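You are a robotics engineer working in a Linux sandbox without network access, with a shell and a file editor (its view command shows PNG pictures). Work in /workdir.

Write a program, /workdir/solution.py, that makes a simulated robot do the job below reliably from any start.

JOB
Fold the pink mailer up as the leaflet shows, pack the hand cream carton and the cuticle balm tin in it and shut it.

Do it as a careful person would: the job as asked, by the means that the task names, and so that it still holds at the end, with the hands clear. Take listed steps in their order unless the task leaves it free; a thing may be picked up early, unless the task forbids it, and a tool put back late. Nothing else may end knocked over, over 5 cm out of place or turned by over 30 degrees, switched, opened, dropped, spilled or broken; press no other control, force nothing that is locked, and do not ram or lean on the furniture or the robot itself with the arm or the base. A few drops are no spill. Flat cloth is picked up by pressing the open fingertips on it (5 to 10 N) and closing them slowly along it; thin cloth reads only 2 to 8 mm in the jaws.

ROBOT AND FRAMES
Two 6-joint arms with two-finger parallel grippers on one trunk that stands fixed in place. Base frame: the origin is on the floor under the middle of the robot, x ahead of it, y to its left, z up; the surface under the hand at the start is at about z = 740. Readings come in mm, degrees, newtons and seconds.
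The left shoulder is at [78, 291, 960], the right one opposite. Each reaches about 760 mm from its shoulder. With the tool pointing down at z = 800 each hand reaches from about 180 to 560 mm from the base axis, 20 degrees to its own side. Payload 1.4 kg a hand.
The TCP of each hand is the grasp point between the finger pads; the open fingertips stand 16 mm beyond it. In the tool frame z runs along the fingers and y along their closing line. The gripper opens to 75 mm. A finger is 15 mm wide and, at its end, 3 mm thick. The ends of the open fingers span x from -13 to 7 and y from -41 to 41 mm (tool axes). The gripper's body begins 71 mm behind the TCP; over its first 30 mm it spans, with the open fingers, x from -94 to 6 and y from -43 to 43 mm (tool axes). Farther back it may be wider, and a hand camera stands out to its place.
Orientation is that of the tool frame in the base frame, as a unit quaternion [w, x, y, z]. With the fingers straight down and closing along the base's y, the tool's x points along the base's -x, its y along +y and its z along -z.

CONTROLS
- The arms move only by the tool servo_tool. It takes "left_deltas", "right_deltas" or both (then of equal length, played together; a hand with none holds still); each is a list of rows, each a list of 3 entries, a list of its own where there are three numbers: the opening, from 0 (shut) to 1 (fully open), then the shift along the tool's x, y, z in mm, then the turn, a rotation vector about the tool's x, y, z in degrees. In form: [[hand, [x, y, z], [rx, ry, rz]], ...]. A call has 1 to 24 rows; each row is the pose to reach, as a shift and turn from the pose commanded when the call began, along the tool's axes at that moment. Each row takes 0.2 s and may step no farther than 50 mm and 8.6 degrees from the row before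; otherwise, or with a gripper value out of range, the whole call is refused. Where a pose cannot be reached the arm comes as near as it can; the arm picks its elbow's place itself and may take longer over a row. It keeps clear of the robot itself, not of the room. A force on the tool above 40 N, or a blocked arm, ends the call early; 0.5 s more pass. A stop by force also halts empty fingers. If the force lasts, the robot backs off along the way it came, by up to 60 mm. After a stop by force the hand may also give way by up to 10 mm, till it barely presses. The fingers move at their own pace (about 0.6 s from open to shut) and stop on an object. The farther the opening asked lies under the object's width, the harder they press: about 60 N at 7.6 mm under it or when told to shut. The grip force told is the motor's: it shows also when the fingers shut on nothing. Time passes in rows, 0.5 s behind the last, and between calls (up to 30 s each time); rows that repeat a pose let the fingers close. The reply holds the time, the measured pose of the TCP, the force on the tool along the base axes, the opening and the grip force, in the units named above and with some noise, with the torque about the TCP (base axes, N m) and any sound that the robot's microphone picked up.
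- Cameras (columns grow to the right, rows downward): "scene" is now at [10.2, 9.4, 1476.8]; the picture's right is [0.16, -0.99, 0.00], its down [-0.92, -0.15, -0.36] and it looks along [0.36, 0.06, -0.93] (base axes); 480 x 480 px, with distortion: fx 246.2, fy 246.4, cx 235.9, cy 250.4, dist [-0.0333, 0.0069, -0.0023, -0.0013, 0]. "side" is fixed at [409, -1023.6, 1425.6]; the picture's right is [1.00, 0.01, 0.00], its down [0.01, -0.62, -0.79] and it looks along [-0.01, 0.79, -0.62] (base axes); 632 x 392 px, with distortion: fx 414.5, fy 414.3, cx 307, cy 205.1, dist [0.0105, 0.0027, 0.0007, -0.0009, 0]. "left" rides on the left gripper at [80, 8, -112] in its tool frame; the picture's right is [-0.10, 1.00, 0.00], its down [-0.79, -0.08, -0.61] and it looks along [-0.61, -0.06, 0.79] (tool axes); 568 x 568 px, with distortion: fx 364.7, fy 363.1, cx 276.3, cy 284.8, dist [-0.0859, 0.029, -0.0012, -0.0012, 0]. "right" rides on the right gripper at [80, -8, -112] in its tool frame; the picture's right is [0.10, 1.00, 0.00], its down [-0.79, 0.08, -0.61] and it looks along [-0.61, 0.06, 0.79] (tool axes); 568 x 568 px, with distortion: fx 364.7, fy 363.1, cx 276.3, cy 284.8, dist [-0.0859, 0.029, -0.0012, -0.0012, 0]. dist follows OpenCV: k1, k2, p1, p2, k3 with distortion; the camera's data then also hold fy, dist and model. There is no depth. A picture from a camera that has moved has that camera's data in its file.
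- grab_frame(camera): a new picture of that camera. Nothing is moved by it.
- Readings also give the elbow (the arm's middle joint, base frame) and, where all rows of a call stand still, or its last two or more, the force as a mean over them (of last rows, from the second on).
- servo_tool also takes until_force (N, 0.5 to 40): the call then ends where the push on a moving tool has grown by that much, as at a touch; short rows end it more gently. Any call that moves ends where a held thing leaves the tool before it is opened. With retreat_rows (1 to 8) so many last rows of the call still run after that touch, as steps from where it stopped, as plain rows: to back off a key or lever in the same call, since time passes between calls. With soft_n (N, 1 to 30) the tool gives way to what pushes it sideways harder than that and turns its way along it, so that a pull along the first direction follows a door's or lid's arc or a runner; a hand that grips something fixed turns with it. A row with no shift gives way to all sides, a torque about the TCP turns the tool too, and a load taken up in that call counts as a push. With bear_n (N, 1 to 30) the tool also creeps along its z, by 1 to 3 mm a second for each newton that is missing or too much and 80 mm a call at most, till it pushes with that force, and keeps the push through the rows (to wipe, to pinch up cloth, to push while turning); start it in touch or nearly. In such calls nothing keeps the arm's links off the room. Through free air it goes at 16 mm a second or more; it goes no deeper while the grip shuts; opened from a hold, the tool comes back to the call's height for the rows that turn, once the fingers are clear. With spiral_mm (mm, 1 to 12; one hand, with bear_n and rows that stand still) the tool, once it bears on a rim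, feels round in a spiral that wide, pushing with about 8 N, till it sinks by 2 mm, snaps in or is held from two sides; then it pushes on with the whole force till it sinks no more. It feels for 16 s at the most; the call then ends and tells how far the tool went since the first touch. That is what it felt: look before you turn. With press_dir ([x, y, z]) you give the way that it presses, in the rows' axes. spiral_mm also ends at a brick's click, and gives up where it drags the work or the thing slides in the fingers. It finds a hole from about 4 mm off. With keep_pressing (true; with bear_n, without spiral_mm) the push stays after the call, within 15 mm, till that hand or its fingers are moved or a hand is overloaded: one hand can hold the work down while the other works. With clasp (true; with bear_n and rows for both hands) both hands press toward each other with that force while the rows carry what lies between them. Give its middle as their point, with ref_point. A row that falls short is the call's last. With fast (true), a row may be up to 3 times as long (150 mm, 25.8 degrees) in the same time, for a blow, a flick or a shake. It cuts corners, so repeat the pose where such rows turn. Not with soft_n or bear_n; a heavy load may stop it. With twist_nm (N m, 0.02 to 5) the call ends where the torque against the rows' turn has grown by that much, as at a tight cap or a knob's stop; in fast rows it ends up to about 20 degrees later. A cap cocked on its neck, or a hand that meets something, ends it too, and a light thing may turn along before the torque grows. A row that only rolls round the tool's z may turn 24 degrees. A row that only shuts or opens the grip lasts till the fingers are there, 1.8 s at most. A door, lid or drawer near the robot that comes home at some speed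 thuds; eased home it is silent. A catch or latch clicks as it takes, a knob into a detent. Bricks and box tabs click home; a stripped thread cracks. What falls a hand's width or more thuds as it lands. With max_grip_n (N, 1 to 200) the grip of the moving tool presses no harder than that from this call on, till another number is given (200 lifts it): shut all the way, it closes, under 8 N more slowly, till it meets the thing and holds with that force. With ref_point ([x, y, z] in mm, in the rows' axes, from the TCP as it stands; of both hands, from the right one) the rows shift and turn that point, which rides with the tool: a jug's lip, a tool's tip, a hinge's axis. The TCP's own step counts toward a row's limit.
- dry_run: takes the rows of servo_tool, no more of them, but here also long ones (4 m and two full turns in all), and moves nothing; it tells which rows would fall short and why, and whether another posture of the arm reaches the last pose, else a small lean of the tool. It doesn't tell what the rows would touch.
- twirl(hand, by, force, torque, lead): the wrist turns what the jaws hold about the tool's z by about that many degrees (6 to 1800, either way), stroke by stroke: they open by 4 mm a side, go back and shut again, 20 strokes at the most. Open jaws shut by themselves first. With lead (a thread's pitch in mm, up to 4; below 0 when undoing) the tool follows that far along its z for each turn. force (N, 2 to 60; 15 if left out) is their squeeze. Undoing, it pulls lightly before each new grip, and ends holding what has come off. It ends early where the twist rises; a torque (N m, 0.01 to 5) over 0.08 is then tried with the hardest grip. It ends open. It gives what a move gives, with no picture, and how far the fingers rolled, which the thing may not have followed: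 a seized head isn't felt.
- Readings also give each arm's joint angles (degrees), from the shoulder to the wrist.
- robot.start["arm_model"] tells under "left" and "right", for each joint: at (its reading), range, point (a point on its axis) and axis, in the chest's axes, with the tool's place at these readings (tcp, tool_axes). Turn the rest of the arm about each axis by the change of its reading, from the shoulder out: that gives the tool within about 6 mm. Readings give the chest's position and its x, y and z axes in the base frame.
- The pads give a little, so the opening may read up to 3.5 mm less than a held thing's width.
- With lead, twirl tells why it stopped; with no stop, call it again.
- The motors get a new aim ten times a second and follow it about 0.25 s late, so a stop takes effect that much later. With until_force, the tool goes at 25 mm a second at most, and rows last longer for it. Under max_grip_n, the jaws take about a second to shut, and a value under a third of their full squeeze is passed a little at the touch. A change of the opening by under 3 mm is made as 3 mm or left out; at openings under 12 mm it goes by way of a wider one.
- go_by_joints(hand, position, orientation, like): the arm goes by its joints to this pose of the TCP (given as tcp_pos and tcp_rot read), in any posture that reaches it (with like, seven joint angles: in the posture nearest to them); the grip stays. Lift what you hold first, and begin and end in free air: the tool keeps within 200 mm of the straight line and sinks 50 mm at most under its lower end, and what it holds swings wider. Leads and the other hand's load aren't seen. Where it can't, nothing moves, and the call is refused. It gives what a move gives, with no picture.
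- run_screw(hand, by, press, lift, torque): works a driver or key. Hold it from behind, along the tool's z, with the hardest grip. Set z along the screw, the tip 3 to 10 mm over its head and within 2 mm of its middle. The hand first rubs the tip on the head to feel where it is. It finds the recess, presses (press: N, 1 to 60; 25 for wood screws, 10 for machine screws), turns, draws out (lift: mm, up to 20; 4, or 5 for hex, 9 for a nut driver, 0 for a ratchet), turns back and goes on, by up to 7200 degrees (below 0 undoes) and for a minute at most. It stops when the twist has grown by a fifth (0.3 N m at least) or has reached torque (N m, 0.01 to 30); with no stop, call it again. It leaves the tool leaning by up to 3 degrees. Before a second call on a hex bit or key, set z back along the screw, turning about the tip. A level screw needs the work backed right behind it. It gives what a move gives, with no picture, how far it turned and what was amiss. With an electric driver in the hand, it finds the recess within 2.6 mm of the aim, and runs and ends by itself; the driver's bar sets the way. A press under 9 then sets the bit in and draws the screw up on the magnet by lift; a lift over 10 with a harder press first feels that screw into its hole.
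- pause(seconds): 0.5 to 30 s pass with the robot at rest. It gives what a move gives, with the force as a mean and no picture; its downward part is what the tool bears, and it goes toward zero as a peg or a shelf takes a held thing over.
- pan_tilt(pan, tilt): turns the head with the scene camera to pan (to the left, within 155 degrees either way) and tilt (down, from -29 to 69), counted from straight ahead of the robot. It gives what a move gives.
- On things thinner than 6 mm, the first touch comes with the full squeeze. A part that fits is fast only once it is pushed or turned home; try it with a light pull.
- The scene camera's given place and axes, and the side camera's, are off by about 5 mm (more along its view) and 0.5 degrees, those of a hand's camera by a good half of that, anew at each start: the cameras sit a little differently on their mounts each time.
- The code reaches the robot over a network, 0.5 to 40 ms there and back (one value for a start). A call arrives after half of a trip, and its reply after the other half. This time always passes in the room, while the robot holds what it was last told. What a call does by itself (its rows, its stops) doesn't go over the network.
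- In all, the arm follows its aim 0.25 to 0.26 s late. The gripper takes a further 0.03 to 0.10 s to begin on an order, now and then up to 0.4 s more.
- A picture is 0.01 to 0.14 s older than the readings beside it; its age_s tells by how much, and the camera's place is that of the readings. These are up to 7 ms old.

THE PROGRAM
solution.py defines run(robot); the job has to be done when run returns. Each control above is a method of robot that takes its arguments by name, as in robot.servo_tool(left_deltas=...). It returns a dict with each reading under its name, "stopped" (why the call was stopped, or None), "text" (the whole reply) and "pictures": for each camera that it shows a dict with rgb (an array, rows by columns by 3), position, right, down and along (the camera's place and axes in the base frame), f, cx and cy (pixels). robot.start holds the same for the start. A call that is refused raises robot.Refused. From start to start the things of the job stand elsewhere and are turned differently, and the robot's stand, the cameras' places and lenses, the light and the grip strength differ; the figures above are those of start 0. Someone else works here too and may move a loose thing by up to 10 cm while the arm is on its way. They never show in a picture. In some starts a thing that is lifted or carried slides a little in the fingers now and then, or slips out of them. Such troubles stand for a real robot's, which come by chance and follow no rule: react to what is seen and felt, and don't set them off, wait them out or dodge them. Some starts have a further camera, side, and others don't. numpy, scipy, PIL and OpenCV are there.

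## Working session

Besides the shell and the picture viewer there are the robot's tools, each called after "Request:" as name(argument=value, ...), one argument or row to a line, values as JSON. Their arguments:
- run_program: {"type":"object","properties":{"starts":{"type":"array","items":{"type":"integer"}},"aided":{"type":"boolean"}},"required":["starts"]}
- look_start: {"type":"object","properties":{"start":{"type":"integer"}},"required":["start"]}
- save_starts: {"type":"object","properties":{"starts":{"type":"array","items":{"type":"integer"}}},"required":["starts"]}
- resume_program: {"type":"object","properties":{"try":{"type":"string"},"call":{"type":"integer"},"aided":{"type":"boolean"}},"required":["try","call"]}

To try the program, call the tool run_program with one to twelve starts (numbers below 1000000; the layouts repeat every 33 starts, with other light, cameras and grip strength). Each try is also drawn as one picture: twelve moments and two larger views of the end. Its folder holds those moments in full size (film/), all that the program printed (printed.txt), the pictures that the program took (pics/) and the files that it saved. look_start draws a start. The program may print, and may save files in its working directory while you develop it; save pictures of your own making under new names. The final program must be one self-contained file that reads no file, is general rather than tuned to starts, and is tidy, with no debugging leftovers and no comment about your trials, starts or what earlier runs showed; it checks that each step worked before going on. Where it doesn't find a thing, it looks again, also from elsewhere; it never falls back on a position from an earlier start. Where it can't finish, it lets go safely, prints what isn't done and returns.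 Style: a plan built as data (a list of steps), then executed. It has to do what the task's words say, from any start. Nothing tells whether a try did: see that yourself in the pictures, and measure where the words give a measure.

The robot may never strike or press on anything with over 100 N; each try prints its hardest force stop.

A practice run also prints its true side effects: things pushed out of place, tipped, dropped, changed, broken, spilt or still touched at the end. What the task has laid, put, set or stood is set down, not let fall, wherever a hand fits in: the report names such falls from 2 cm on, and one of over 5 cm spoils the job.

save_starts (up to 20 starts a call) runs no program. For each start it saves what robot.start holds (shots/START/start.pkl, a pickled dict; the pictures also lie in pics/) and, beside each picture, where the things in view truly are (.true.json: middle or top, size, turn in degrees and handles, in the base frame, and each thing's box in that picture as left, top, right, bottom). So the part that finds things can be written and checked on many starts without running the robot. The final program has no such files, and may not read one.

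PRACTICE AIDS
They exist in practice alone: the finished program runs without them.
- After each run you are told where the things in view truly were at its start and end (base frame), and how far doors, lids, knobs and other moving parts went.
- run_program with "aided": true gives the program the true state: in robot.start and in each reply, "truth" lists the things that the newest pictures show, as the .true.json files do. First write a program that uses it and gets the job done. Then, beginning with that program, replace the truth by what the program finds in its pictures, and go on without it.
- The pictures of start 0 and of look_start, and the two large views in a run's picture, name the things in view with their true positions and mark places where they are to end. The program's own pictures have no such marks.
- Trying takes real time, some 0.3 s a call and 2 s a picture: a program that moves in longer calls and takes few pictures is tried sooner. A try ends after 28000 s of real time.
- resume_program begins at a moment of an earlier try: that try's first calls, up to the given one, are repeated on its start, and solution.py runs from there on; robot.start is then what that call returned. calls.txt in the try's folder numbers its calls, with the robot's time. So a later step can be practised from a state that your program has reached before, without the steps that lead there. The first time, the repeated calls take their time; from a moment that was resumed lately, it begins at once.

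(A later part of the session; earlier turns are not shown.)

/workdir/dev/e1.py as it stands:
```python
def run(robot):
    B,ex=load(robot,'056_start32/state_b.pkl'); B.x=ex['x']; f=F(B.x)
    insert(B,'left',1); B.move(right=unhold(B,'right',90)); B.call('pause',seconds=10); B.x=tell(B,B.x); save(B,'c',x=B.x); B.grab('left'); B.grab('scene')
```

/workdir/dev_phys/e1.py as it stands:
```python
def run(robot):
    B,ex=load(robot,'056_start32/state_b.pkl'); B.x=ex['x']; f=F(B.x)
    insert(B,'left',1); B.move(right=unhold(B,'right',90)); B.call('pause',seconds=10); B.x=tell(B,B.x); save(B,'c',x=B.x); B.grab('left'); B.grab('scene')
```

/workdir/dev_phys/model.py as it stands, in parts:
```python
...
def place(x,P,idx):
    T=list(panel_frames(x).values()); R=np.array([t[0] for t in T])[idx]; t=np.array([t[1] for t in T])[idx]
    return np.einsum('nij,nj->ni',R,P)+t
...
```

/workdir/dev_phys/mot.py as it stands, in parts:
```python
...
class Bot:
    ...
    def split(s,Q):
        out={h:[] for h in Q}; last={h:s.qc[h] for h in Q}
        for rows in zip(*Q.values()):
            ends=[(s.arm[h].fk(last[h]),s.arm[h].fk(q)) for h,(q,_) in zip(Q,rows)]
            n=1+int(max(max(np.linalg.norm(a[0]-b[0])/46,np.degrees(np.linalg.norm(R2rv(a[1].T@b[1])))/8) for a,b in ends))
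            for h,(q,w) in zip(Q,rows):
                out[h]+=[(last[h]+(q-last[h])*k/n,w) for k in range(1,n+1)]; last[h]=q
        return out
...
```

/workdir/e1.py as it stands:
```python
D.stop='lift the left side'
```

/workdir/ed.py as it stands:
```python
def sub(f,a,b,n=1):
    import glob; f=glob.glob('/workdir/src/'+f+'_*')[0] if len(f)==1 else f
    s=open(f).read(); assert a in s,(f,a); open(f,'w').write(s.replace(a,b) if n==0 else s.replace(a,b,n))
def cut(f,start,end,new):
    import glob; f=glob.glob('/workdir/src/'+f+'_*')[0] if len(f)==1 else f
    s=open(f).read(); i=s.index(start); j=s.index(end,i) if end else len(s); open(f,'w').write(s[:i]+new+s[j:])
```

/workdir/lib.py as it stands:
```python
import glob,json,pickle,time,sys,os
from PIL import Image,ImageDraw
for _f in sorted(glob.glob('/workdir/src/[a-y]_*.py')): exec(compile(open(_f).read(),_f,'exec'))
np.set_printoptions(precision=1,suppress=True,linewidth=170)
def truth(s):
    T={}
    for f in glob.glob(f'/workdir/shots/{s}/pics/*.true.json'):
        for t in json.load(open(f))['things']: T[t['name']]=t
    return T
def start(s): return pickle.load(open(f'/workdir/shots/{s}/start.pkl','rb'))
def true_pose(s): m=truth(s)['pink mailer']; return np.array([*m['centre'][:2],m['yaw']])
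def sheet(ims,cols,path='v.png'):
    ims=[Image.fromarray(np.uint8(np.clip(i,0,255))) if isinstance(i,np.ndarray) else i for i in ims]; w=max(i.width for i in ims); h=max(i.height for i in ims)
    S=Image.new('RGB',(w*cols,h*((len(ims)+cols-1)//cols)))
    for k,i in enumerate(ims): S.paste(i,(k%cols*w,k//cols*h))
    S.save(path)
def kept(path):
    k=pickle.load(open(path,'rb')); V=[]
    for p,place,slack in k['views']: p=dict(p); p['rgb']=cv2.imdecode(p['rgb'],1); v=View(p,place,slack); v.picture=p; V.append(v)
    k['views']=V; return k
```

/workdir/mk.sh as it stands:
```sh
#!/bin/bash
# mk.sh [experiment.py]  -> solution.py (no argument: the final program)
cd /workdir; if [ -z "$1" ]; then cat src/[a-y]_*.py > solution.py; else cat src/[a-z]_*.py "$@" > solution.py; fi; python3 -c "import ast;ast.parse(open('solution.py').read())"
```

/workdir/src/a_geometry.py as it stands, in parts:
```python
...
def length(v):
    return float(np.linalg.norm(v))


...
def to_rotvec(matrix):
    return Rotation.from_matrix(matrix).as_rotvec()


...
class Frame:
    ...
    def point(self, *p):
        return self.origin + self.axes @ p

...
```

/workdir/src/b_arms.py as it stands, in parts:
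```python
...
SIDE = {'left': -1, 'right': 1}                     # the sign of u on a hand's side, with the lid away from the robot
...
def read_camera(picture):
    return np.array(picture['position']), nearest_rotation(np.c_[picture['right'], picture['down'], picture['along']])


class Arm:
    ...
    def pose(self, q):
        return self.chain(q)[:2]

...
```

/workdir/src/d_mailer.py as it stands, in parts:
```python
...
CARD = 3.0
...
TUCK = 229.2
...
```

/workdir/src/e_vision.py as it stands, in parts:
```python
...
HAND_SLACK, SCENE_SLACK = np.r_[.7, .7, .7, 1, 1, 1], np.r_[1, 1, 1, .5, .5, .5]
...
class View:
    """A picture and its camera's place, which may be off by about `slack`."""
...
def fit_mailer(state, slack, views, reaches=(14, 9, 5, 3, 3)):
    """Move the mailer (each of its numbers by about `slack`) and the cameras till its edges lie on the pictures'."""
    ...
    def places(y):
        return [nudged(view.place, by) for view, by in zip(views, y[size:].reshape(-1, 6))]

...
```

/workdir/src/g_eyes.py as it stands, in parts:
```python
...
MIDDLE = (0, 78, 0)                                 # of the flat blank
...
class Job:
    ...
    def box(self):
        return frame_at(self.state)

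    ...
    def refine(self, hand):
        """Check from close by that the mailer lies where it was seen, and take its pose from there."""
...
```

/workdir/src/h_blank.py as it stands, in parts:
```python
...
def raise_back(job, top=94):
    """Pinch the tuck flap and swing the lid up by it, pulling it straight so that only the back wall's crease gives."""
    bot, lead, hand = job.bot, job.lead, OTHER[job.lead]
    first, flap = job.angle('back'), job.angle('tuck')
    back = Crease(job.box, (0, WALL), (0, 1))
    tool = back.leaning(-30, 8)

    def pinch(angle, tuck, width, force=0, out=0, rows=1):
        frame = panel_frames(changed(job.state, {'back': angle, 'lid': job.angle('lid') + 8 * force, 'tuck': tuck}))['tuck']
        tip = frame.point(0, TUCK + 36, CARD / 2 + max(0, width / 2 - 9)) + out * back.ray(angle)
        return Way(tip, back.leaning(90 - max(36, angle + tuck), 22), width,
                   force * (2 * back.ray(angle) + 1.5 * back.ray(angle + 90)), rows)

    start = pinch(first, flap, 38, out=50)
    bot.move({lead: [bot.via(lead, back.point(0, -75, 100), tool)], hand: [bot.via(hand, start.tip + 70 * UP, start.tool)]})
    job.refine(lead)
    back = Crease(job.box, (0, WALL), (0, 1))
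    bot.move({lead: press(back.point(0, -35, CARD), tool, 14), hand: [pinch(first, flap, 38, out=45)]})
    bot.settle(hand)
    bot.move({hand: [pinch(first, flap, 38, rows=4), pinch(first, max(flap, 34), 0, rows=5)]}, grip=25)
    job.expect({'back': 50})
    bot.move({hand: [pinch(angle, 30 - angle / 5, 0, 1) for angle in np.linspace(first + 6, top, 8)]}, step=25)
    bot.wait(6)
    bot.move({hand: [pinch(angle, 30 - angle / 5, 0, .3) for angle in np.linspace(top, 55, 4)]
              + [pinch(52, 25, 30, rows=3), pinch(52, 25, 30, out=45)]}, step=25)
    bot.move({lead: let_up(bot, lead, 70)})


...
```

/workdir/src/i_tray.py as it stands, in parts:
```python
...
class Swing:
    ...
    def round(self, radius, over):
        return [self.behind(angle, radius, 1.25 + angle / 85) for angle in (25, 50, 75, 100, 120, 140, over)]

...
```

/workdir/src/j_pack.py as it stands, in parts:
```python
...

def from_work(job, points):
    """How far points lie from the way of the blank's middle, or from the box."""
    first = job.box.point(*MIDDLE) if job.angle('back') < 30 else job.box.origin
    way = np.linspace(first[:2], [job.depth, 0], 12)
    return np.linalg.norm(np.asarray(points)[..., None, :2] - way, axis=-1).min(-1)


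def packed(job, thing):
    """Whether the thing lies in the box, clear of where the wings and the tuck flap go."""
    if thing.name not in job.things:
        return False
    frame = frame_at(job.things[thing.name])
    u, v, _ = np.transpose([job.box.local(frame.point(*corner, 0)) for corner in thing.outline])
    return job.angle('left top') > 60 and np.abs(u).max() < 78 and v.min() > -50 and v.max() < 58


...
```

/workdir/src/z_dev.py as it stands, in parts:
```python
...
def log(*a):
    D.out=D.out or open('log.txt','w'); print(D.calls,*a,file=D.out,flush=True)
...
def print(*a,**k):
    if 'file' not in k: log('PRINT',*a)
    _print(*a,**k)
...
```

```bash
cd /workdir; python3 - <<'E'
exec(open('ed.py').read())
sub('h','top=94','top=92')
sub('h',"frame.point(0, TUCK + 36, CARD / 2 + max(0, width / 2 - 9))","frame.point(-25 * SIDE[lead], TUCK + 36, CARD / 2 + max(0, width / 2 - 9))")
sub('h','angle + tuck), 22)','angle + tuck), 32)')
sub('h','back.point(0, -35, CARD), tool, 14','back.point(10, -35, CARD), tool, 14')
E
python3 fake.py 28 q 9;  python3 fake.py 1 9 | tail -12;python3 fake.py 3 q 9; python3 fake.py 27 q 9; ./mk.sh e1.py; python3 - <<'E'
exec(open('/workdir/lib.py').read())
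print([(s,round(true_pose(s)[2])) for s in range(33)])
E
```

```text
28 puth puth layb layb liftf liftf liftt liftt raiseb putc foldf turnb turnb 300 141
lift the front wall 19s [390.9 -61.3   0. ]
lift the front wall 21s [390.9 -61.3   0. ]
lift the tuck flap 19s [390.9 -61.3   0. ]
lift the tuck flap 21s [390.9 -61.3   0. ]
raise the back wall 29s [390.9 -61.3   0. ]
put the cuticle balm tin aside 26s [390.9 -61.3   0. ]
fold the front and the back wall up 42s [390.9 -61.3   0. ]
turn the box to face the robot 22s [398.5 -10.2 -75. ]
  ~~ turn the box to face the robot r cam/tuck -13 cam/lid -1 cam/LW 1
turn the box to face the robot 18s [400.   0. -90.]
  ~~ turn the box to face the robot r finger/front -1
1 puth layb layb liftf liftf liftt liftt raiseb putc foldf turnb turnb 279 132
  ~~ raise the back wall ## forearm/housing 10
3 puth putc layb liftf liftf liftt liftt raiseb foldf turnb turnb 258 126
27 puth puth layb layb liftf liftf liftt liftt raiseb foldf turnb turnb 271 118
[(0, -39), (1, -93), (2, -107), (3, -180), (4, -118), (5, -1), (6, -124), (7, 25), (8, 159), (9, -54), (10, 19), (11, -54), (12, 125), (13, -35), (14, 161), (15, -54), (16, 160), (17, 116), (18, -81), (19, 94), (20, -1), (21, 147), (22, -15), (23, -88), (24, -83), (25, -116), (26, -108), (27, 42), (28, -60), (29, -79), (30, 136), (31, -87), (32, -81)]
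```

```bash
cd /workdir; python3 - <<'E'
exec(open('ed.py').read())
cut('j','def from_work','def packed','''def from_work(job, points):
    """How far points lie from the way that the mailer's middle has yet to go."""
    way = np.linspace(job.box.point(*MIDDLE)[:2], [job.depth, 0], 12)
    return np.linalg.norm(np.asarray(points)[..., None, :2] - way, axis=-1).min(-1)


''')
E
./mk.sh e1.py; cat > lg.sh <<'E'
#!/bin/bash
# lg.sh RUN [from-pattern] : compact logs
for d in runs/$1_start*; do echo "== $d"; python3 - $d/log.txt "${2:-STEP}" <<'P'
import sys,re
on=False; out=''
for l in open(sys.argv[1]):
    l=l.rstrip(); on=on or re.search(sys.argv[2],l)
    if not on: continue
    if 'refine' in l:
        m=re.search(r'err \[(.*)\]',l)
        if m and max(abs(float(x)) for x in m.group(1).split())<3.5: continue
    if '  !! ' in l: l=re.sub(r'\(the readings are.*|; the commanded pose.*|approached as far as the arm can: ','',l)
    if 'PRINT' in l: l=l[:130]
    if 'STEP' in l: out+='\n'+re.sub(r'\b(the|STEP|and) | t=\d+','',l)+':'
    elif 'look' in l: out+=re.sub(r'\s+',' ',re.sub(r'^\d+\s+look \S+s',' ',l)).replace('[ ','[')
    else: out+=('\n' if '>' in l else ' ')+re.sub(r'\s+',' ',l)[:220].replace('[ ','[')
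print(out)
P
done
E
chmod +x lg.sh
```

```text
(no output)
```

Request:
run_program(
  starts=[28,3,27,0,8],
  aided=true,
)

```text
start 28: the program ran to its end; ended at 446 s after 254 calls; force stops 1, the hardest at 40 N; side effects: none; picture: runs/062_start28/film.png
truly, at the start (base frame, mm): pink mailer middle [454.0, 17.0, 741.0], turned -60.0 degrees; hand cream carton middle [680.0, 358.0, 750.0], turned -60.0 degrees; pink mailer inside top [458.0, 19.0, 743.0], turned -60.0 degrees; cuticle balm tin middle [566.0, -309.0, 749.0], turned -163.0 degrees; pink mailer front wall middle [378.0, -27.0, 741.0], turned to 0.0 degrees (shut 90.0, open 0.0); pink mailer right front ear middle [437.0, -126.0, 741.0], turned to -0.0 degrees (shut 90.0, open 0.0); pink mailer left front ear middle [322.0, 73.0, 741.0], turned to -0.0 degrees (shut 90.0, open 0.0); pink mailer right outer wall middle [517.0, -91.0, 741.0], turned to -0.0 degrees (shut 90.0, open 0.0); pink mailer right wall top middle [534.0, -121.0, 741.0], turned to 0.0 degrees (shut 90.0, open 0.0); pink mailer left outer wall middle [392.0, 125.0, 741.0], turned to -0.0 degrees (shut 90.0, open 0.0); pink mailer left inner wall middle [357.0, 185.0, 741.0], turned to 0.0 degrees (shut 90.0, open 0.0); pink mailer right inner wall middle [551.0, -151.0, 741.0], turned to 0.0 degrees (shut 90.0, open 0.0); pink mailer left wall top middle [374.0, 156.0, 741.0], turned to 0.0 degrees (shut 90.0, open 0.0); pink mailer back wall middle [530.0, 61.0, 741.0], turned to -0.0 degrees (shut 90.0, open 0.0); pink mailer right back ear middle [587.0, -39.0, 741.0], turned to 0.0 degrees (shut 90.0, open 0.0); pink mailer left back ear middle [472.0, 160.0, 741.0], turned to 0.0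 degrees (shut 90.0, open 0.0)
truly, at the end (base frame, mm): pink mailer middle [420.0, 10.0, 741.0], turned -89.0 degrees; hand cream carton middle [371.0, 399.0, 750.0], turned 18.0 degrees; pink mailer inside top [424.0, 10.0, 743.0], turned -89.0 degrees; cuticle balm tin middle [395.0, -405.0, 749.0], turned 177.0 degrees; pink mailer left front ear middle [356.0, 124.0, 771.0], turned to -1.0 degrees (shut 90.0, open 0.0); pink mailer left lid wing middle [500.0, 116.0, 857.0], turned to 0.5 degrees (shut 90.0, open 0.0); pink mailer right front ear middle [360.0, -106.0, 771.0], turned to -1.0 degrees (shut 90.0, open 0.0); pink mailer right lid wing middle [503.0, -94.0, 857.0], turned to 0.2 degrees (shut 90.0, open 0.0); pink mailer right inner wall middle [423.0, -184.0, 742.0], turned to -0.0 degrees (shut 90.0, open 0.0); pink mailer left inner wall middle [417.0, 204.0, 742.0], turned to -0.0 degrees (shut 90.0, open 0.0); pink mailer left wall top middle [417.0, 170.0, 742.0], turned to -0.0 degrees (shut 90.0, open 0.0); pink mailer right wall top middle [423.0, -150.0, 742.0], turned to 0.0 degrees (shut 90.0, open 0.0); pink mailer left outer wall middle [418.0, 135.0, 742.0], turned to 0.1 degrees (shut 90.0, open 0.0); pink mailer right outer wall middle [422.0, -115.0, 742.0], turned to 0.2 degrees (shut 90.0, open 0.0); pink mailer left back ear middle [484.0, 126.0, 770.0], turned to -6.6 degrees (shut 90.0, open 0.0); pink mailer right back ear middle [488.0, -104.0, 770.0], turned to -6.6 degrees (shut 90.0, open 0.0)
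truly, parts that move: pink mailer front wall turns from 90 (shut) to 0 (open) degrees: 0 at the start, 0 to 140.3 on the way, 79.6 at the end; pink mailer right front ear turns from 90 (shut) to 0 (open) degrees: -0 at the start, -8 to -0 on the way, -1 at the end; pink mailer left front ear turns from 90 (shut) to 0 (open) degrees: -0 at the start, -8 to 0.1 on the way, -1 at the end; pink mailer right outer wall turns from 90 (shut) to 0 (open) degrees: -0 at the start, -0 to 0.3 on the way, 0.2 at the end; pink mailer right wall top turns from 90 (shut) to 0 (open) degrees: 0 at the start, 0 to 0 on the way, 0 at the end; pink mailer left outer wall turns from 90 (shut) to 0 (open) degrees: -0 at the start, -1.8 to 0.1 on the way, 0.1 at the end; pink mailer left inner wall turns from 90 (shut) to 0 (open) degrees: 0 at the start, 0 to 0 on the way, -0 at the end; pink mailer right inner wall turns from 90 (shut) to 0 (open) degrees: 0 at the start, 0 to 0 on the way, -0 at the end
put the hand cream carton aside: stopped in row 1 (left hand): the force on the tool passed its limit at 40 N (the readings are from after the stop); the commanded pose is now the measured one
raise the back wall: the left hand fell short of its pose

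start 3: the program ran to its end; ended at 432 s after 257 calls; force stops 0; side effects: none; picture: runs/062_start3/film.png
truly, at the start (base frame, mm): pink mailer middle [443.0, 228.0, 741.0], turned -180.0 degrees; hand cream carton middle [482.0, 438.0, 750.0], turned -85.0 degrees; pink mailer inside top [443.0, 224.0, 743.0], turned -180.0 degrees; cuticle balm tin middle [474.0, -143.0, 749.0], turned 23.0 degrees; pink mailer right front ear middle [328.0, 314.0, 741.0], turned to -0.0 degrees (shut 90.0, open 0.0); pink mailer right inner wall middle [249.0, 227.0, 741.0], turned to -0.0 degrees (shut 90.0, open 0.0); pink mailer right wall top middle [283.0, 228.0, 741.0], turned to -0.0 degrees (shut 90.0, open 0.0); pink mailer right outer wall middle [318.0, 228.0, 741.0], turned to -0.0 degrees (shut 90.0, open 0.0); pink mailer tuck flap middle [444.0, -29.0, 741.0], turned to -0.0 degrees (shut 90.0, open 0.0); pink mailer front wall middle [443.0, 316.0, 741.0], turned to 0.0 degrees (shut 90.0, open 0.0)
truly, at the end (base frame, mm): pink mailer middle [387.0, 1.0, 741.0], turned -91.0 degrees; hand cream carton middle [350.0, 495.0, 750.0], turned -147.0 degrees; pink mailer inside top [391.0, 1.0, 743.0], turned -91.0 degrees; cuticle balm tin middle [358.0, -400.0, 749.0], turned -15.0 degrees; pink mailer right front ear middle [325.0, -114.0, 771.0], turned to -1.2 degrees (shut 90.0, open 0.0); pink mailer right lid wing middle [469.0, -105.0, 857.0], turned to 0.5 degrees (shut 90.0, open 0.0); pink mailer left front ear middle [327.0, 116.0, 771.0], turned to -1.2 degrees (shut 90.0, open 0.0); pink mailer left lid wing middle [471.0, 105.0, 857.0], turned to 0.2 degrees (shut 90.0, open 0.0); pink mailer right inner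 wall middle [386.0, -193.0, 742.0], turned to -0.1 degrees (shut 90.0, open 0.0); pink mailer left inner wall middle [389.0, 195.0, 742.0], turned to 0.0 degrees (shut 90.0, open 0.0); pink mailer right wall top middle [386.0, -159.0, 742.0], turned to -0.1 degrees (shut 90.0, open 0.0); pink mailer left wall top middle [389.0, 161.0, 742.0], turned to -0.0 degrees (shut 90.0, open 0.0); pink mailer right outer wall middle [386.0, -124.0, 742.0], turned to 0.2 degrees (shut 90.0, open 0.0); pink mailer left outer wall middle [389.0, 126.0, 742.0], turned to 0.0 degrees (shut 90.0, open 0.0); pink mailer right back ear middle [452.0, -115.0, 770.0], turned to -5.1 degrees (shut 90.0, open 0.0); pink mailer left back ear middle [454.0, 115.0, 770.0], turned to -5.1 degrees (shut 90.0, open 0.0)
truly, parts that move: pink mailer right front ear turns from 90 (shut) to 0 (open) degrees: -0 at the start, -6.5 to 0.2 on the way, -1.2 at the end; pink mailer right inner wall turns from 90 (shut) to 0 (open) degrees: -0 at the start, -0.1 to -0 on the way, -0.1 at the end; pink mailer right wall top turns from 90 (shut) to 0 (open) degrees: -0 at the start, -0.1 to -0 on the way, -0.1 at the end; pink mailer right outer wall turns from 90 (shut) to 0 (open) degrees: -0 at the start, -0.1 to 0.8 on the way, 0.2 at the end; pink mailer tuck flap turns from 90 (shut) to 0 (open) degrees: -0 at the start, -0.4 to 65.8 on the way, 23 at the end; pink mailer front wall turns from 90 (shut) to 0 (open) degrees: 0 at the start, 0 to 139.2 on the way, 81.4 at the end; pink mailer left front ear turns from 90 (shut) to 0 (open) degrees: -0 at the start, -6.5 to -0 on the way, -1.2 at the end; pink mailer left outer wall turns from 90 (shut) to 0 (open) degrees: -0 at the start, -0 to 0.1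 on the way, 0 at the end
put the hand cream carton aside: the hand cream carton has been moved
raise the back wall: the right hand fell short of its pose
raise the back wall: the right hand cannot reach [371. 110. 948.]
raise the back wall: the right hand cannot reach [371. 110. 948.]
fold the front and the back wall up: the left hand cannot reach [414. 323. 810.]

start 27: the program ran to its end; ended at 148 s after 129 calls; force stops 0; side effects: none; picture: runs/062_start27/film.png
truly, at the start (base frame, mm): pink mailer middle [511.0, -17.0, 741.0], turned 42.0 degrees; hand cream carton middle [706.0, 242.0, 750.0], turned -108.0 degrees; pink mailer inside top [509.0, -14.0, 743.0], turned 42.0 degrees; cuticle balm tin middle [648.0, -320.0, 749.0], turned -41.0 degrees; pink mailer tuck flap middle [341.0, 176.0, 741.0], turned to -0.0 degrees (shut 90.0, open 0.0); pink mailer right lid wing middle [474.0, 184.0, 741.0], turned to 0.0 degrees (shut 90.0, open 0.0); pink mailer left inner wall middle [366.0, -146.0, 741.0], turned to 0.0 degrees (shut 90.0, open 0.0); pink mailer lid middle [396.0, 114.0, 741.0], turned to -0.0 degrees (shut 90.0, open 0.0)
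truly, at the end (base frame, mm): pink mailer middle [511.0, -17.0, 741.0], turned 42.0 degrees; hand cream carton middle [734.0, 222.0, 750.0], turned -146.0 degrees; pink mailer inside top [509.0, -14.0, 743.0], turned 42.0 degrees; cuticle balm tin middle [648.0, -320.0, 749.0], turned -41.0 degrees; pink mailer tuck flap middle [341.0, 176.0, 741.0], turned to -0.0 degrees (shut 90.0, open 0.0); pink mailer left inner wall middle [366.0, -146.0, 741.0], turned to 0.0 degrees (shut 90.0, open 0.0)
truly, parts that move: pink mailer tuck flap turns from 90 (shut) to 0 (open) degrees: -0 at the start, -0 to -0 on the way, -0 at the end; pink mailer right lid wing turns from 90 (shut) to 0 (open) degrees: 0 at the start, 0 to 0 on the way, 0 at the end; pink mailer left inner wall turns from 90 (shut) to 0 (open) degrees: 0 at the start, 0 to 0 on the way, 0 at the end; pink mailer lid turns from 90 (shut) to 0 (open) degrees: -0 at the start, -0 to -0 on the way, -0 at the end; pink mailer right back ear turns from 90 (shut) to 0 (open) degrees: 0 at the start, 0 to 0 on the way, 0 at the end; pink mailer back wall turns from 90 (shut) to 0 (open) degrees: -0 at the start, -0 to -0 on the way, -0 at the end; pink mailer left lid wing turns from 90 (shut) to 0 (open) degrees: 0 at the start, 0 to 0 on the way, 0 at the end; pink mailer right outer wall turns from 90 (shut) to 0 (open) degrees: -0 at the start, -0 to -0 on the way, -0 at the end
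put the hand cream carton aside: the hand cream carton is out of reach
put the hand cream carton aside: the hand cream carton is out of reach
put the hand cream carton aside: the hand cream carton is out of reach
put the hand cream carton aside: the hand cream carton is out of reach
put the hand cream carton aside: the hand cream carton is out of reach
put the hand cream carton aside: the hand cream carton is out of reach
put the hand cream carton aside: the hand cream carton is out of reach
put the hand cream carton aside: the hand cream carton is out of reach
put the hand cream carton aside: the hand cream carton is out of reach
put the hand cream carton aside: the hand cream carton is out of reach
put the hand cream carton aside: the hand cream carton is out of reach
Stopped: could not put the hand cream carton aside. Not done: put the hand cream carton aside; put the cuticle balm tin aside; lay the blank sideways; lift the front wall; lift the tuck flap; raise the back wall; fold the front and the back wall up; turn the box to face the robot; lift the left side; lift the right side; fold the left ears in; fold the right ears in; set the walls upright; roll the left side in; roll the right side in; pack the hand cream carton; pack the cuticle balm tin; fold the left wing; fold the right wing; fold the tuck flap; shut the lid.

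start 0: the program ran to its end; ended at 382 s after 227 calls; force stops 0; side effects: none; picture: runs/062_start0/film.png
truly, at the start (base frame, mm): pink mailer middle [294.0, 53.0, 741.0], turned -39.0 degrees; hand cream carton middle [205.0, 356.0, 750.0], turned -161.0 degrees; pink mailer inside top [297.0, 56.0, 743.0], turned -39.0 degrees; cuticle balm tin middle [430.0, -261.0, 749.0], turned 11.0 degrees; pink mailer right front ear middle [330.0, -86.0, 741.0], turned to -0.0 degrees (shut 90.0, open 0.0); pink mailer right outer wall middle [392.0, -25.0, 741.0], turned to -0.0 degrees (shut 90.0, open 0.0); pink mailer right wall top middle [419.0, -46.0, 741.0], turned to 0.0 degrees (shut 90.0, open 0.0); pink mailer front wall middle [239.0, -15.0, 741.0], turned to 0.0 degrees (shut 90.0, open 0.0); pink mailer right inner wall middle [446.0, -68.0, 741.0], turned to 0.0 degrees (shut 90.0, open 0.0); pink mailer left back ear middle [259.0, 193.0, 741.0], turned to 0.0 degrees (shut 90.0, open 0.0); pink mailer back wall middle [349.0, 122.0, 741.0], turned to -0.0 degrees (shut 90.0, open 0.0); pink mailer left outer wall middle [197.0, 131.0, 741.0], turned to -0.0 degrees (shut 90.0, open 0.0); pink mailer left lid wing middle [321.0, 256.0, 741.0], turned to 0.0 degrees (shut 90.0, open 0.0); pink mailer lid middle [403.0, 190.0, 741.0], turned to -0.0 degrees (shut 90.0, open 0.0); pink mailer left wall top middle [169.0, 153.0, 741.0], turned to -0.0 degrees (shut 90.0, open 0.0); pink mailer right back ear middle [438.0, 49.0, 741.0], turned to 0.0 degrees (shut 90.0, open 0.0)
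truly, at the end (base frame, mm): pink mailer middle [397.0, 12.0, 741.0], turned -89.0 degrees; hand cream carton middle [423.0, 471.0, 750.0], turned 115.0 degrees; pink mailer inside top [401.0, 12.0, 743.0], turned -89.0 degrees; cuticle balm tin middle [376.0, -387.0, 749.0], turned -12.0 degrees; pink mailer left lid wing middle [474.0, 119.0, 857.0], turned to 0.2 degrees (shut 90.0, open 0.0); pink mailer left front ear middle [332.0, 125.0, 771.0], turned to -1.1 degrees (shut 90.0, open 0.0); pink mailer right front ear middle [338.0, -104.0, 771.0], turned to -1.1 degrees (shut 90.0, open 0.0); pink mailer right lid wing middle [479.0, -92.0, 858.0], turned to 0.3 degrees (shut 90.0, open 0.0); pink mailer left inner wall middle [392.0, 206.0, 742.0], turned to -0.0 degrees (shut 90.0, open 0.0); pink mailer right inner wall middle [401.0, -182.0, 742.0], turned to -0.0 degrees (shut 90.0, open 0.0); pink mailer left wall top middle [393.0, 172.0, 742.0], turned to 0.0 degrees (shut 90.0, open 0.0); pink mailer right wall top middle [400.0, -148.0, 742.0], turned to 0.0 degrees (shut 90.0, open 0.0); pink mailer left outer wall middle [394.0, 137.0, 742.0], turned to 0.2 degrees (shut 90.0, open 0.0); pink mailer left back ear middle [460.0, 128.0, 770.0], turned to -8.4 degrees (shut 90.0, open 0.0); pink mailer right outer wall middle [399.0, -113.0, 742.0], turned to 0.1 degrees (shut 90.0, open 0.0); pink mailer right back ear middle [465.0, -101.0, 770.0], turned to -8.4 degrees (shut 90.0, open 0.0)
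truly, parts that move: pink mailer right front ear turns from 90 (shut) to 0 (open) degrees: -0 at the start, -6 to -0 on the way, -1.1 at the end; pink mailer right outer wall turns from 90 (shut) to 0 (open) degrees: -0 at the start, -0 to 0.4 on the way, 0.1 at the end; pink mailer right wall top turns from 90 (shut) to 0 (open) degrees: 0 at the start, -0.1 to 0 on the way, 0 at the end; pink mailer front wall turns from 90 (shut) to 0 (open) degrees: 0 at the start, 0 to 138.9 on the way, 81.3 at the end; pink mailer right inner wall turns from 90 (shut) to 0 (open) degrees: 0 at the start, 0 to 0 on the way, -0 at the end; pink mailer left back ear turns from 90 (shut) to 0 (open) degrees: 0 at the start, -21.2 to 0.4 on the way, -8.4 at the end; pink mailer back wall turns from 90 (shut) to 0 (open) degrees: -0 at the start, -0.3 to 145.5 on the way, 78.7 at the end; pink mailer left outer wall turns from 90 (shut) to 0 (open) degrees: -0 at the start, -0 to 0.6 on the way, 0.2 at the end
raise the back wall: the left hand fell short of its pose

start 8: the program ran to its end; ended at 342 s after 219 calls; force stops 1, the hardest at 40 N; side effects: none; picture: runs/062_start8/film.png
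truly, at the start (base frame, mm): pink mailer middle [415.0, 50.0, 741.0], turned 159.0 degrees; hand cream carton middle [396.0, 359.0, 750.0], turned -53.0 degrees; pink mailer inside top [414.0, 46.0, 743.0], turned 159.0 degrees; cuticle balm tin middle [518.0, -306.0, 749.0], turned -38.0 degrees; pink mailer tuck flap middle [322.0, -190.0, 741.0], turned to -0.0 degrees (shut 90.0, open 0.0); pink mailer left lid wing middle [450.0, -151.0, 741.0], turned to 0.0 degrees (shut 90.0, open 0.0); pink mailer right front ear middle [339.0, 172.0, 741.0], turned to -0.0 degrees (shut 90.0, open 0.0); pink mailer lid middle [352.0, -113.0, 741.0], turned to -0.0 degrees (shut 90.0, open 0.0)
truly, at the end (base frame, mm): pink mailer middle [439.0, -80.0, 776.0], turned 178.0 degrees; hand cream carton middle [396.0, 359.0, 750.0], turned -53.0 degrees; pink mailer inside top [439.0, -84.0, 775.0], turned 178.0 degrees; cuticle balm tin middle [354.0, -511.0, 749.0], turned -71.0 degrees; pink mailer tuck flap middle [430.0, -321.0, 755.0], turned to 29.7 degrees (shut 90.0, open 0.0); pink mailer right lid wing middle [328.0, -239.0, 742.0], turned to 0.3 degrees (shut 90.0, open 0.0); pink mailer lid middle [433.0, -242.0, 742.0], turned to 0.3 degrees (shut 90.0, open 0.0)
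truly, parts that move: pink mailer tuck flap turns from 90 (shut) to 0 (open) degrees: -0 at the start, -0 to 67.9 on the way, 29.7 at the end; pink mailer left lid wing turns from 90 (shut) to 0 (open) degrees: 0 at the start, 0 to 0.2 on the way, 0.2 at the end; pink mailer right front ear turns from 90 (shut) to 0 (open) degrees: -0 at the start, -0 to 0.1 on the way, 0.1 at the end; pink mailer lid turns from 90 (shut) to 0 (open) degrees: -0 at the start, -0.2 to 7.5 on the way, 0.3 at the end; pink mailer front wall turns from 90 (shut) to 0 (open) degrees: 0 at the start, 0 to 57.8 on the way, 30.8 at the end; pink mailer left front ear turns from 90 (shut) to 0 (open) degrees: -0 at the start, -0 to -0 on the way, 0 at the end; pink mailer right outer wall turns from 90 (shut) to 0 (open) degrees: -0 at the start, -0 to 0.5 on the way, 0 at the end; pink mailer right wall top turns from 90 (shut) to 0 (open) degrees: -0 at the start, -0 to 0.2 on the way, 0.2 at the end
raise the back wall: the right hand fell short of its pose
raise the back wall: the mailer is not where it was seen
raise the back wall: the mailer is not where it was seen
raise the back wall: the mailer is not where it was seen
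Stopped: could not raise the back wall. Not done: raise the back wall; fold the front and the back wall up; turn the box to face the robot; lift the left side; lift the right side; fold the left ears in; fold the right ears in; set the walls upright; roll the left side in; roll the right side in; pack the hand cream carton; pack the cuticle balm tin; fold the left wing; fold the right wing; fold the tuck flap; shut the lid.
```

```bash
cd /workdir; ./lg.sh 062
```

```text
== runs/062_start0

0 find blank calibrate: 25 !! ["left hand out of reach, row 9 (row 9: the arm would meet the robot's body; short by 6.0 mm and 1.0 degrees)"] 67 thing carton [219 353 19] 0.56 err [14. -3. 180.] 67 thing lm tin [426 -266 0] 0.69 err [-4. -5. -11.] 67 offset [3.8 -5.1 -0.9] 67 blank [297.8 47.9 320.1] edge 188.0 lead right carton [219 353 19] true [213.4 352.2 -161.9] lm tin [426 -266 0] true [429. -268.2 10.1] [297.8 47.9 320.1] err[0.4 -0. 0.1]
71 put hand cream carton aside: 73 thing carton [216 353 17] 0.71 err [2.6 0.8 178.9] [297.8 47.9 320.1] err[-0.1 -0.4 0.1]
91 put cuticle balm tin aside: 93 thing lm tin [431 -272 0] 0.78 err [2. -3.8 -10.1] [297.8 47.9 320.1] err[-0.1 -0. 0. ]
117 lay blank sideways: [380.2 -56.4 356.1] err[-1.3 -1.3 -0.7]
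126 lift front wall: [381.2 -55.4 356.1] err[-1.9 -0.8 -0.5] front=15
140 lift front wall: [380.3 -53.4 356.1] err[-1.3 -1.3 -0.6] front=29
151 lift tuck flap: 158 !! ['stopped in row 14 (left hand): the held thing left the tool 159 !! ['stopped in row 1 (left hand): the held thing left the tool [380.2 -55.4 356.1] err[-1.6 -0.3 -0.6] front=29 tuck=12
165 lift tuck flap: [380.2 -54.4 356.1] err[-1.8 -0.7 -0.3] front=29 tuck=28
179 raise back wall: 187 !! ['left hand out of reach, row 17 (row 17: the arm would meet the other arm; short by 7.0 mm and 2.0 degrees)'] 188 PRINT raise the back wall: the left hand fell short of its pose 191 !! ['right hand out of reach, row 4 (row 4: the arm would meet the other arm; short by 22.0 mm and 0.0 degrees)'] [373.1 -131.3 357.1] err[-3.1 -0.2 -0.6] front=29 back=41 tuck=27
196 fold front back wall up: 198 refine right [2.7 -6.5 0.1] err [-0.3 -6.7 -0.5] [373.1 -127.3 357.1] err[-1.5 -1.2 -0.2] front=83 back=85 tuck=25
210 turn box to face robot: [392.8 -21.6 285.1] err[0.3 -1.9 -0.2] front~82 back~80 tuck=25
219 turn box to face robot: [400.2 5.3 270.1] err[0.8 -1.4 -0. ] front~82 back~80 tuck~26 227 HALT
== runs/062_start27

0 find blank calibrate: 66 thing carton [709 229 72] 0.75 err [3. -13. 180.] 66 thing lm tin [642 -330 0] 0.68 err [-6. -10. 41.] 66 offset [-0.9 -9.6 -1.6] 66 blank [510.1 -26.6 40.4] edge 300.0 lead right carton [709 229 72] true [712.4 226.8 -109.6] lm tin [642 -330 0] true [638.5 -333.4 -42.6] [510.1 -26.6 40.4] err[-0.2 0.3 0. ]
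70 put hand cream carton aside: 72 thing carton [713 229 81] 0.75 err [0.6 2.2 190.6] 80 thing carton [738 207 34] 0.79 err [-1.8 1. 181.6] 80 thing lm tin [642 -330 0] 0.68 err [3.5 3.4 42.6] [510.1 -26.6 40.4] err[-0.5 0.4 0.1]
84 put hand cream carton aside: 84 PRINT put the hand cream carton aside: the hand cream carton is out of reach [510.1 -26.6 40.4] err[-0.6 0.3 0.1]
88 put hand cream carton aside: 88 PRINT put the hand cream carton aside: the hand cream carton is out of reach [510.1 -26.6 40.4] err[-0.6 0.4 0.1]
92 put hand cream carton aside: 92 PRINT put the hand cream carton aside: the hand cream carton is out of reach [510.1 -26.6 40.4] err[-0.6 0.2 0.1]
96 put hand cream carton aside: 96 PRINT put the hand cream carton aside: the hand cream carton is out of reach [510.1 -26.6 40.4] err[-0.5 0.3 0. ]
100 put hand cream carton aside: 100 PRINT put the hand cream carton aside: the hand cream carton is out of reach [510.1 -26.6 40.4] err[-0.6 0.1 0. ]
104 put hand cream carton aside: 104 PRINT put the hand cream carton aside: the hand cream carton is out of reach [510.1 -26.6 40.4] err[-0.5 0.1 0. ]
108 put hand cream carton aside: 108 PRINT put the hand cream carton aside: the hand cream carton is out of reach [510.1 -26.6 40.4] err[-0.6 -0. 0. ]
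112 put hand cream carton aside: 112 PRINT put the hand cream carton aside: the hand cream carton is out of reach [510.1 -26.6 40.4] err[-0.5 0.1 0. ]
116 put hand cream carton aside: 116 PRINT put the hand cream carton aside: the hand cream carton is out of reach [510.1 -26.6 40.4] err[-0.5 -0.1 0. ]
120 put hand cream carton aside: 120 PRINT put the hand cream carton aside: the hand cream carton is out of reach [510.1 -26.6 40.4] err[-0.7 0.1 0.1]
124 put hand cream carton aside: 124 PRINT put the hand cream carton aside: the hand cream carton is out of reach [510.1 -26.6 40.4] err[-0.6 0.5 0.1] 128 PRINT Stopped: could not put the hand cream carton aside. Not done: put the hand cream carton aside; put the cuticle balm tin  129 END
== runs/062_start28

0 find blank calibrate: 66 thing carton [669 346 121] 0.74 err [-11. -12. 181.] 66 thing lm tin [546 -314 0] 0.64 err [-20. -5. 163.] 66 offset [-14.8 -7. -0.9] 66 blank [439.2 10. 299.1] edge 284.0 lead right carton [669 346 121] true [670.4 347.5 -60.9] lm tin [546 -314 0] true [546.1 -317.7 -163.9] [439.2 10. 299.1] err[-1.1 -0.8 -0.1]
70 put hand cream carton aside: 72 thing carton [679 350 122] 0.83 err [8.6 2.5 182.9] 74 !! ['stopped in row 1 (left hand): the force on the tool passed its limit at 40 N  74 PRINT put the hand cream carton aside: stopped in row 1 (left hand): the force on the tool passed its limit at 40 N (the readin [439.2 10. 299.1] err[-1.3 -0.9 -0.1]
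81 put hand cream carton aside: 83 thing carton [679 350 123] 0.82 err [8.6 2.5 183.9] 91 thing carton [691 368 155] 0.77 err [-0.8 -2.2 179.9] 91 thing lm tin [546 -314 0] 0.65 err [-0.1 3.7 163.9] [439.2 10. 299.1] err[-1. -0.7 -0.1]
95 put hand cream carton aside: 97 thing carton [709 364 155] 0.86 err [17.2 -6.2 179.9] [439.2 10. 299.1] err[-1.1 -1.3 -0.1]
118 lay blank sideways: [396.4 -42.3 344.1] err[-2.3 -1.2 -0.4]
127 lay blank sideways: [387.1 -57.2 355.1] err[-2.6 -0.2 -0.4]
135 lift front wall: [386.1 -57.1 355.1] err[-1.7 -0. -0.3] front=13
147 lift front wall: [385.2 -55.1 355.1] err[-1.8 -0.2 -0.6] front=31
161 lift tuck flap: [384.1 -58.1 355.1] err[-1.9 0.2 -0.3] front=31 tuck=17
173 lift tuck flap: [384.1 -59.1 355.1] err[-2.6 0.6 0.1] front=31 tuck=36
186 raise back wall: 192 !! ['left hand out of reach, row 16 (row 16: the arm would meet the other arm; short by 11.0 mm and 2.0 degrees)'] 193 PRINT raise the back wall: the left hand fell short of its pose 196 !! ['right hand out of reach, row 4 (row 4: the arm would meet the other arm; short by 9.0 mm and 0.0 degrees)'] [378.9 -134. 356.1] err[-1.6 0.3 -0.6] front=31 back=40 tuck=28
201 put cuticle balm tin aside: 203 thing lm tin [549 -322 0] 0.76 err [2.9 -4.3 163.9] [378.9 -134. 356.1] err[-2.3 1. -0.4] front=31 back=40 tuck=28
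223 fold front back wall up: [380.1 -126.1 355.1] err[-1.4 -0.3 0.1] front=84 back=84 tuck=27 RW=0(+3)
237 turn box to face robot: [401.8 -15.4 284.1] err[-1.8 -0.7 0.2] front~82 back~79 tuck=27
246 turn box to face robot: [405.1 3.6 270.1] err[-0.9 -0.9 -0.2] front~82 back~78 tuck~28 254 HALT
== runs/062_start3

0 find blank calibrate: 66 thing carton [489 439 95] 0.82 err [7. 1. 180.] 66 thing lm tin [486 -139 0] 0.68 err [12. 4. -23.] 66 offset [9.1 0.6 0.8] 66 blank [452.1 228.6 180.8] edge 264.0 lead left carton [489 439 95] true [488.2 439.2 -84.2] lm tin [486 -139 0] true [488.3 -141.9 23.8] [452.1 228.6 180.8] err[-0.7 -0.5 0.1]
70 put hand cream carton aside: 73 thing carton [452 431 95] 0.66 err [12.6 7.5 181.2] 73 PRINT put the hand cream carton aside: the hand cream carton has been moved [452.1 228.6 180.8] err[0. -0.3 0. ]
81 put hand cream carton aside: 84 thing carton [439 427 94] 0.76 err [-0.4 3.5 180.2] [452.1 228.6 180.8] err[0.4 -0.4 0. ]
100 put cuticle balm tin aside: 102 thing lm tin [489 -142 0] 0.78 err [0.7 -0.1 -23.8] [452.1 228.6 180.8] err[-0.1 -0.1 0.1]
114 lay blank sideways: [394.4 66.8 176.8] err[-1.8 -0.3 -0.6]
123 lift front wall: [393.4 62.8 176.8] err[-1.2 -0.5 -0.2] front=17
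135 lift front wall: [392.4 61.8 176.8] err[-1.2 -0.8 0.1] front=32
147 lift tuck flap: [392.4 61.8 176.8] err[-1.4 -1.3 0.1] front=32 tuck=18
160 lift tuck flap: [392.4 60.8 176.8] err[-1. -0.8 0.1] front=32 tuck=33
170 raise back wall: 176 !! ['right hand out of reach, row 17 (row 17: the arm would meet the other arm; short by 22.0 mm and 5.0 degrees)'] 177 PRINT raise the back wall: the right hand fell short of its pose 180 !! ['left hand out of reach, row 4 (row 4: the arm would meet the other arm; short by 21.0 mm and 0.0 degrees)'] [400.2 152.9 174.8] err[-1.3 1.1 -0. ] front=32 back=37 tuck=30
185 raise back wall: 193 PRINT raise the back wall: the right hand cannot reach [371. 110. 948.] [400.2 152.9 174.8] err[-2.6 -0. -0.1] front=32 back=37 tuck=30(+3)
203 raise back wall: 211 PRINT raise the back wall: the right hand cannot reach [371. 110. 948.] [400.2 152.9 174.8] err[-1.4 -0.3 -0.1] front=32 back=38 tuck=30(+4)
221 fold front back wall up: 223 refine left [0.7 4.9 0.1] err [-0.8 4.6 0. ] 230 PRINT fold the front and the back wall up: the left hand cannot reach [414. 323. 810.] [401.7 183.9 173.8] err[-2. -0.6 -0.1] front=82 back=84 tuck=23
240 turn box to face robot: [399.8 32.9 253.8] err[-0.5 0.6 0. ] front~81 back~79 tuck=23
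249 turn box to face robot: [399.3 0.9 269.8] err[0.6 -0.2 0.2] front~80 back~79 tuck~24 257 HALT
== runs/062_start8

0 find blank calibrate: 66 thing carton [387 372 128] 0.83 err [-9. 13. 181.] 66 thing lm tin [532 -284 0] 0.73 err [14. 22. 38.] 66 offset [2.1 15.9 2. ] 66 blank [417.1 65.9 161. ] edge 212.0 lead left carton [387 372 128] true [387.3 374.1 -51. ] lm tin [532 -284 0] true [532.5 -286.2 -36. ] [417.1 65.9 161. ] err[-0.6 -1.2 -0.2]
70 put cuticle balm tin aside: 72 thing lm tin [533 -288 0] 0.75 err [0.5 -1.8 36. ] [417.1 65.9 161. ] err[-1.4 -1. -0.1]
92 lay blank sideways: [398.1 64.3 177. ] err[-1.5 -0.9 0.2]
100 lift front wall: 107 !! ['stopped in row 14 (left hand): the held thing left the tool 108 !! ['stopped in row 1 (left hand): the held thing left the tool [398.1 64.3 177. ] err[-1.4 -0.8 0.1] front=13
114 lift front wall: [397.2 63.2 177. ] err[-0.9 -0.7 0.2] front=31
125 lift tuck flap: [397.1 64.2 177. ] err[-1.5 -1.2 0. ] front=31 tuck=18
139 lift tuck flap: [397.2 62.2 177. ] err[-1.5 -1. -0.2] front=31 tuck=37
153 raise back wall: 161 !! ['right hand out of reach, row 16 (row 16: the arm would meet the other arm; short by 14.0 mm and 3.0 degrees)'] 162 PRINT raise the back wall: the right hand fell short of its pose 165 !! ['left hand out of reach, row 2 (row 2: the arm would meet the other arm; short by 5.0 mm and 0.0 degrees)'] [389.2 119. 182. ] err[-1.4 8. 0.1] front=29(+3) back=35(-35) tuck=30(+3) 169 SUBST ['back']
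169 raise back wall: 171 refine left [0. 0. 0.] err [-52.7 106.2 -1. ] 171 PRINT raise the back wall: the mailer is not where it was seen the mailer is not seen as expected [442. 12.8 183. ] err[-52.7 106.2 -1. ] front=30 back=36 tuck=30 178 SUBST ['x', 'y']
178 raise back wall: 180 refine left [0. 0. 0.] err [-3.6 74.9 3. ] 180 PRINT raise the back wall: the mailer is not where it was seen 181 !! ['stopped in row 3 (left hand): the force on the tool passed its limit at 40 N  the mailer is not seen as expected [445.6 -63.2 180. ] err[-3.7 75.9 3. ] front=31 back=37 tuck=30 187 SUBST ['y']
187 put cuticle balm tin aside: 189 thing lm tin [374. -398. -17.4] 0.78 err [1.7 -0.1 37.6] the mailer is not seen as expected [445.6 -63.2 180. ] err[0. 0. 0.] front=31 back=37 tuck=30 209 SUBST []
209 raise back wall: 211 PRINT raise the back wall: the mailer is not where it was seen the mailer is not seen as expected [445.6 -63.2 180. ] err[0. 0. 0.] front=31 back=37 tuck=30 218 SUBST [] 218 PRINT Stopped: could not raise the back wall. Not done: raise the back wall; fold the front and the back wall up; turn the box 219 END
```

```bash
cd /workdir; cat > t1.py <<'E'
exec(open('/workdir/lib.py').read())
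E_=[]
for s in range(0,33,2):
    pic=start(s)['pictures']['scene']; v=View(pic,read_camera(pic),SCENE_SLACK); t=true_pose(s)
    f=fit_mailer(np.r_[t,np.zeros(16)],np.r_[10,10,4,np.zeros(16)],[v]); 
    if f.share>.6: E_.append(f.state[:3]-t)
print(np.array(E_).T, np.std(E_,0),np.mean(E_,0))
# refine variants
for p in sorted(glob.glob('runs/062_start[023]*/k*refine.pkl')):
    k=kept(p); t=k['true']; x=k['prior']; out=[]
    if t is None or length(x[:2]-t[:2])>10: continue
    for ps,cs in (((6,6,2),HAND_SLACK),((6,6,2),np.r_[1,1,1,4,4,4.]),((2,2,.7),np.r_[1.5,1.5,1.5,3,3,3])):
        v=k['views'][0]; v.slack=cs; f=fit_mailer(x,np.r_[ps,np.where(x[3:]>5,5,.5)],[v]); out.append(f.state[:3]-t[:3])
    print(p[9:-11],x[:3]-t[:3],*out,f.matched,round(f.share,2),np.round(np.degrees(to_rotvec(f.places[0][1]@v.place[1].T)),1))
E
python3 t1.py
```

```text
[[-0.3  2.1  8.7  2.7  9.8  3.8 -5.2  3.7 -1.6  1.5 -0.  -2.4 -2.1 -3.6 -1.9  4.1  0.7]
 [-0.8  5.6  3.   0.1  7.4  5.6  4.1  5.3  9.6  6.7 -9.2  8.5  8.2  2.7  0.9 -0.1  2.1]
 [ 0.   0.1 -1.  -0.1  0.5 -0.6  0.3  0.1  0.4  1.5  0.4  0.6 -0.4 -0.1 -0.1 -0.  -0.6]] [3.9 4.4 0.6] [1.2 3.5 0.1]
start0/k0119 [-0.1 -0.   0. ] [ 1.4 -0.1 -0. ] [1.  0.4 0. ] [0.5 0.2 0.1] 124 0.95 [0.2 0.1 0.1]
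start0/k0128 [-1.3 -1.3 -0.7] [-0.4 -1.7 -0.7] [-0.2 -1.3 -0.7] [-0.8 -1.3 -0.7] 79 0.94 [ 0.2 -0.   0. ]
start0/k0142 [-1.9 -0.8 -0.5] [-0.9 -2.3 -0.5] [-1.1 -1.5 -0.5] [-1.5 -1.2 -0.4] 72 0.94 [0.3 0.  0.1]
start0/k0153 [-1.3 -1.3 -0.6] [ 0.7  0.4 -0.7] [-0.  -0.2 -0.8] [-0.8 -0.7 -0.8] 76 0.89 [-0.2  0.2 -0.1]
start0/k0167 [-1.6 -0.3 -0.6] [ 1.   0.9 -0.6] [ 0.7  0.7 -0.7] [-0.7  0.2 -0.8] 75 0.87 [-0.1 -0.  -0.3]
start0/k0181 [-1.8 -0.7 -0.3] [-0.2 -1.2 -0.4] [-0.2 -0.5 -0.3] [-1.  -0.6 -0.3] 128 0.96 [0.2 0.  0.1]
start0/k0198 [-3.1 -0.2 -0.6] [-0.3 -6.7 -0.5] [-2.1 -5.8 -0.5] [-2.9 -2.3 -0.6] 120 0.98 [0.3 0.3 0.4]
start28/k0120 [-1.1 -1.3 -0.1] [-1.8 -0.3  0.2] [-1.3 -0.1  0.1] [-1.1 -0.7  0. ] 138 0.81 [ 0.2 -0.2 -0.2]
start28/k0129 [-2.3 -1.2 -0.4] [ 0.5  0.3 -0.1] [ 0.6 -0.2 -0.4] [-1.4 -0.7 -0.5] 80 0.93 [-0.3 -0.1 -0.3]
start28/k0137 [-2.6 -0.2 -0.4] [-2.8 -1.1 -0.2] [-1.3 -0.9 -0.2] [-2.2 -0.6 -0.2] 100 0.99 [ 0.2 -0.4  0. ]
start28/k0149 [-1.7 -0.  -0.3] [-1.1 -1.7 -0.3] [-0.2 -1.  -0.2] [-1.1 -0.6 -0.2] 98 0.99 [ 0.3 -0.3  0.1]
start28/k0163 [-1.8 -0.2 -0.6] [ 0.4  1.2 -0.7] [ 0.3  0.6 -0.7] [-1.1  0.2 -0.8] 77 0.9 [-0.3  0.  -0.2]
start28/k0175 [-1.9  0.2 -0.3] [-0.3  0.9 -0.4] [-0.5  0.3 -0.5] [-1.2  0.3 -0.5] 74 0.86 [-0.2 -0.  -0.1]
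start28/k0188 [-2.6  0.6  0.1] [0.  0.8 0.1] [0.4 1.3 0.1] [-1.3  0.8  0.1] 128 0.93 [ 0.1 -0.   0. ]
start28/k0225 [-2.3  1.  -0.4] [-2.5 -2.7 -0.8] [-3.1 -4.3 -0.6] [-2.7 -0.7 -0.6] 123 0.98 [-0.2 -0.   0.2]
start3/k0116 [-0.1 -0.1  0.1] [ 2.8 -0.4 -0.1] [ 1.8 -0.1  0. ] [ 0.7 -0.   0.1] 130 0.89 [0.  0.1 0.3]
start3/k0125 [-1.8 -0.3 -0.6] [-0.6  1.3 -0.6] [-0.5  1.  -0.6] [-1.3  0.4 -0.7] 73 0.95 [-0.1 -0.  -0.1]
start3/k0137 [-1.2 -0.5 -0.2] [-0.2  1.2 -0.3] [-0.4  1.  -0.4] [-0.8  0.3 -0.3] 66 0.97 [-0.1  0.1 -0.1]
start3/k0149 [-1.2 -0.8  0.1] [ 2.4 -1.7  0.1] [ 1.2 -1.   0.3] [-0.  -0.9  0.4] 82 0.86 [0.1 0.2 0.3]
start3/k0162 [-1.4 -1.3  0.1] [ 1.3 -1.5  0.2] [ 0.6 -1.2  0.3] [-0.3 -1.1  0.4] 84 0.89 [-0.   0.1  0.2]
start3/k0172 [-1.  -0.8  0.1] [-1.  -0.6  0.1] [ 0.5 -0.6  0.1] [-0.5 -0.7  0.1] 121 0.96 [ 0.  -0.3 -0.1]
start3/k0187 [-1.3  1.1 -0. ] [-0.   0.5 -0. ] [ 0.3  1.  -0. ] [-0.6  0.9 -0.1] 92 0.89 [ 0.1 -0.1 -0.1]
start3/k0205 [-2.6 -0.  -0.1] [ 0.4  0.3 -0.1] [ 0.4  0.5 -0.2] [-1.2  0.  -0.2] 90 0.88 [ 0.   0.1 -0.1]
start3/k0223 [-1.4 -0.3 -0.1] [-0.8  4.6  0. ] [-0.5  5.1 -0.3] [-1.3  1.4 -0.1] 114 0.97 [-0.1  0.  -0.2]
```

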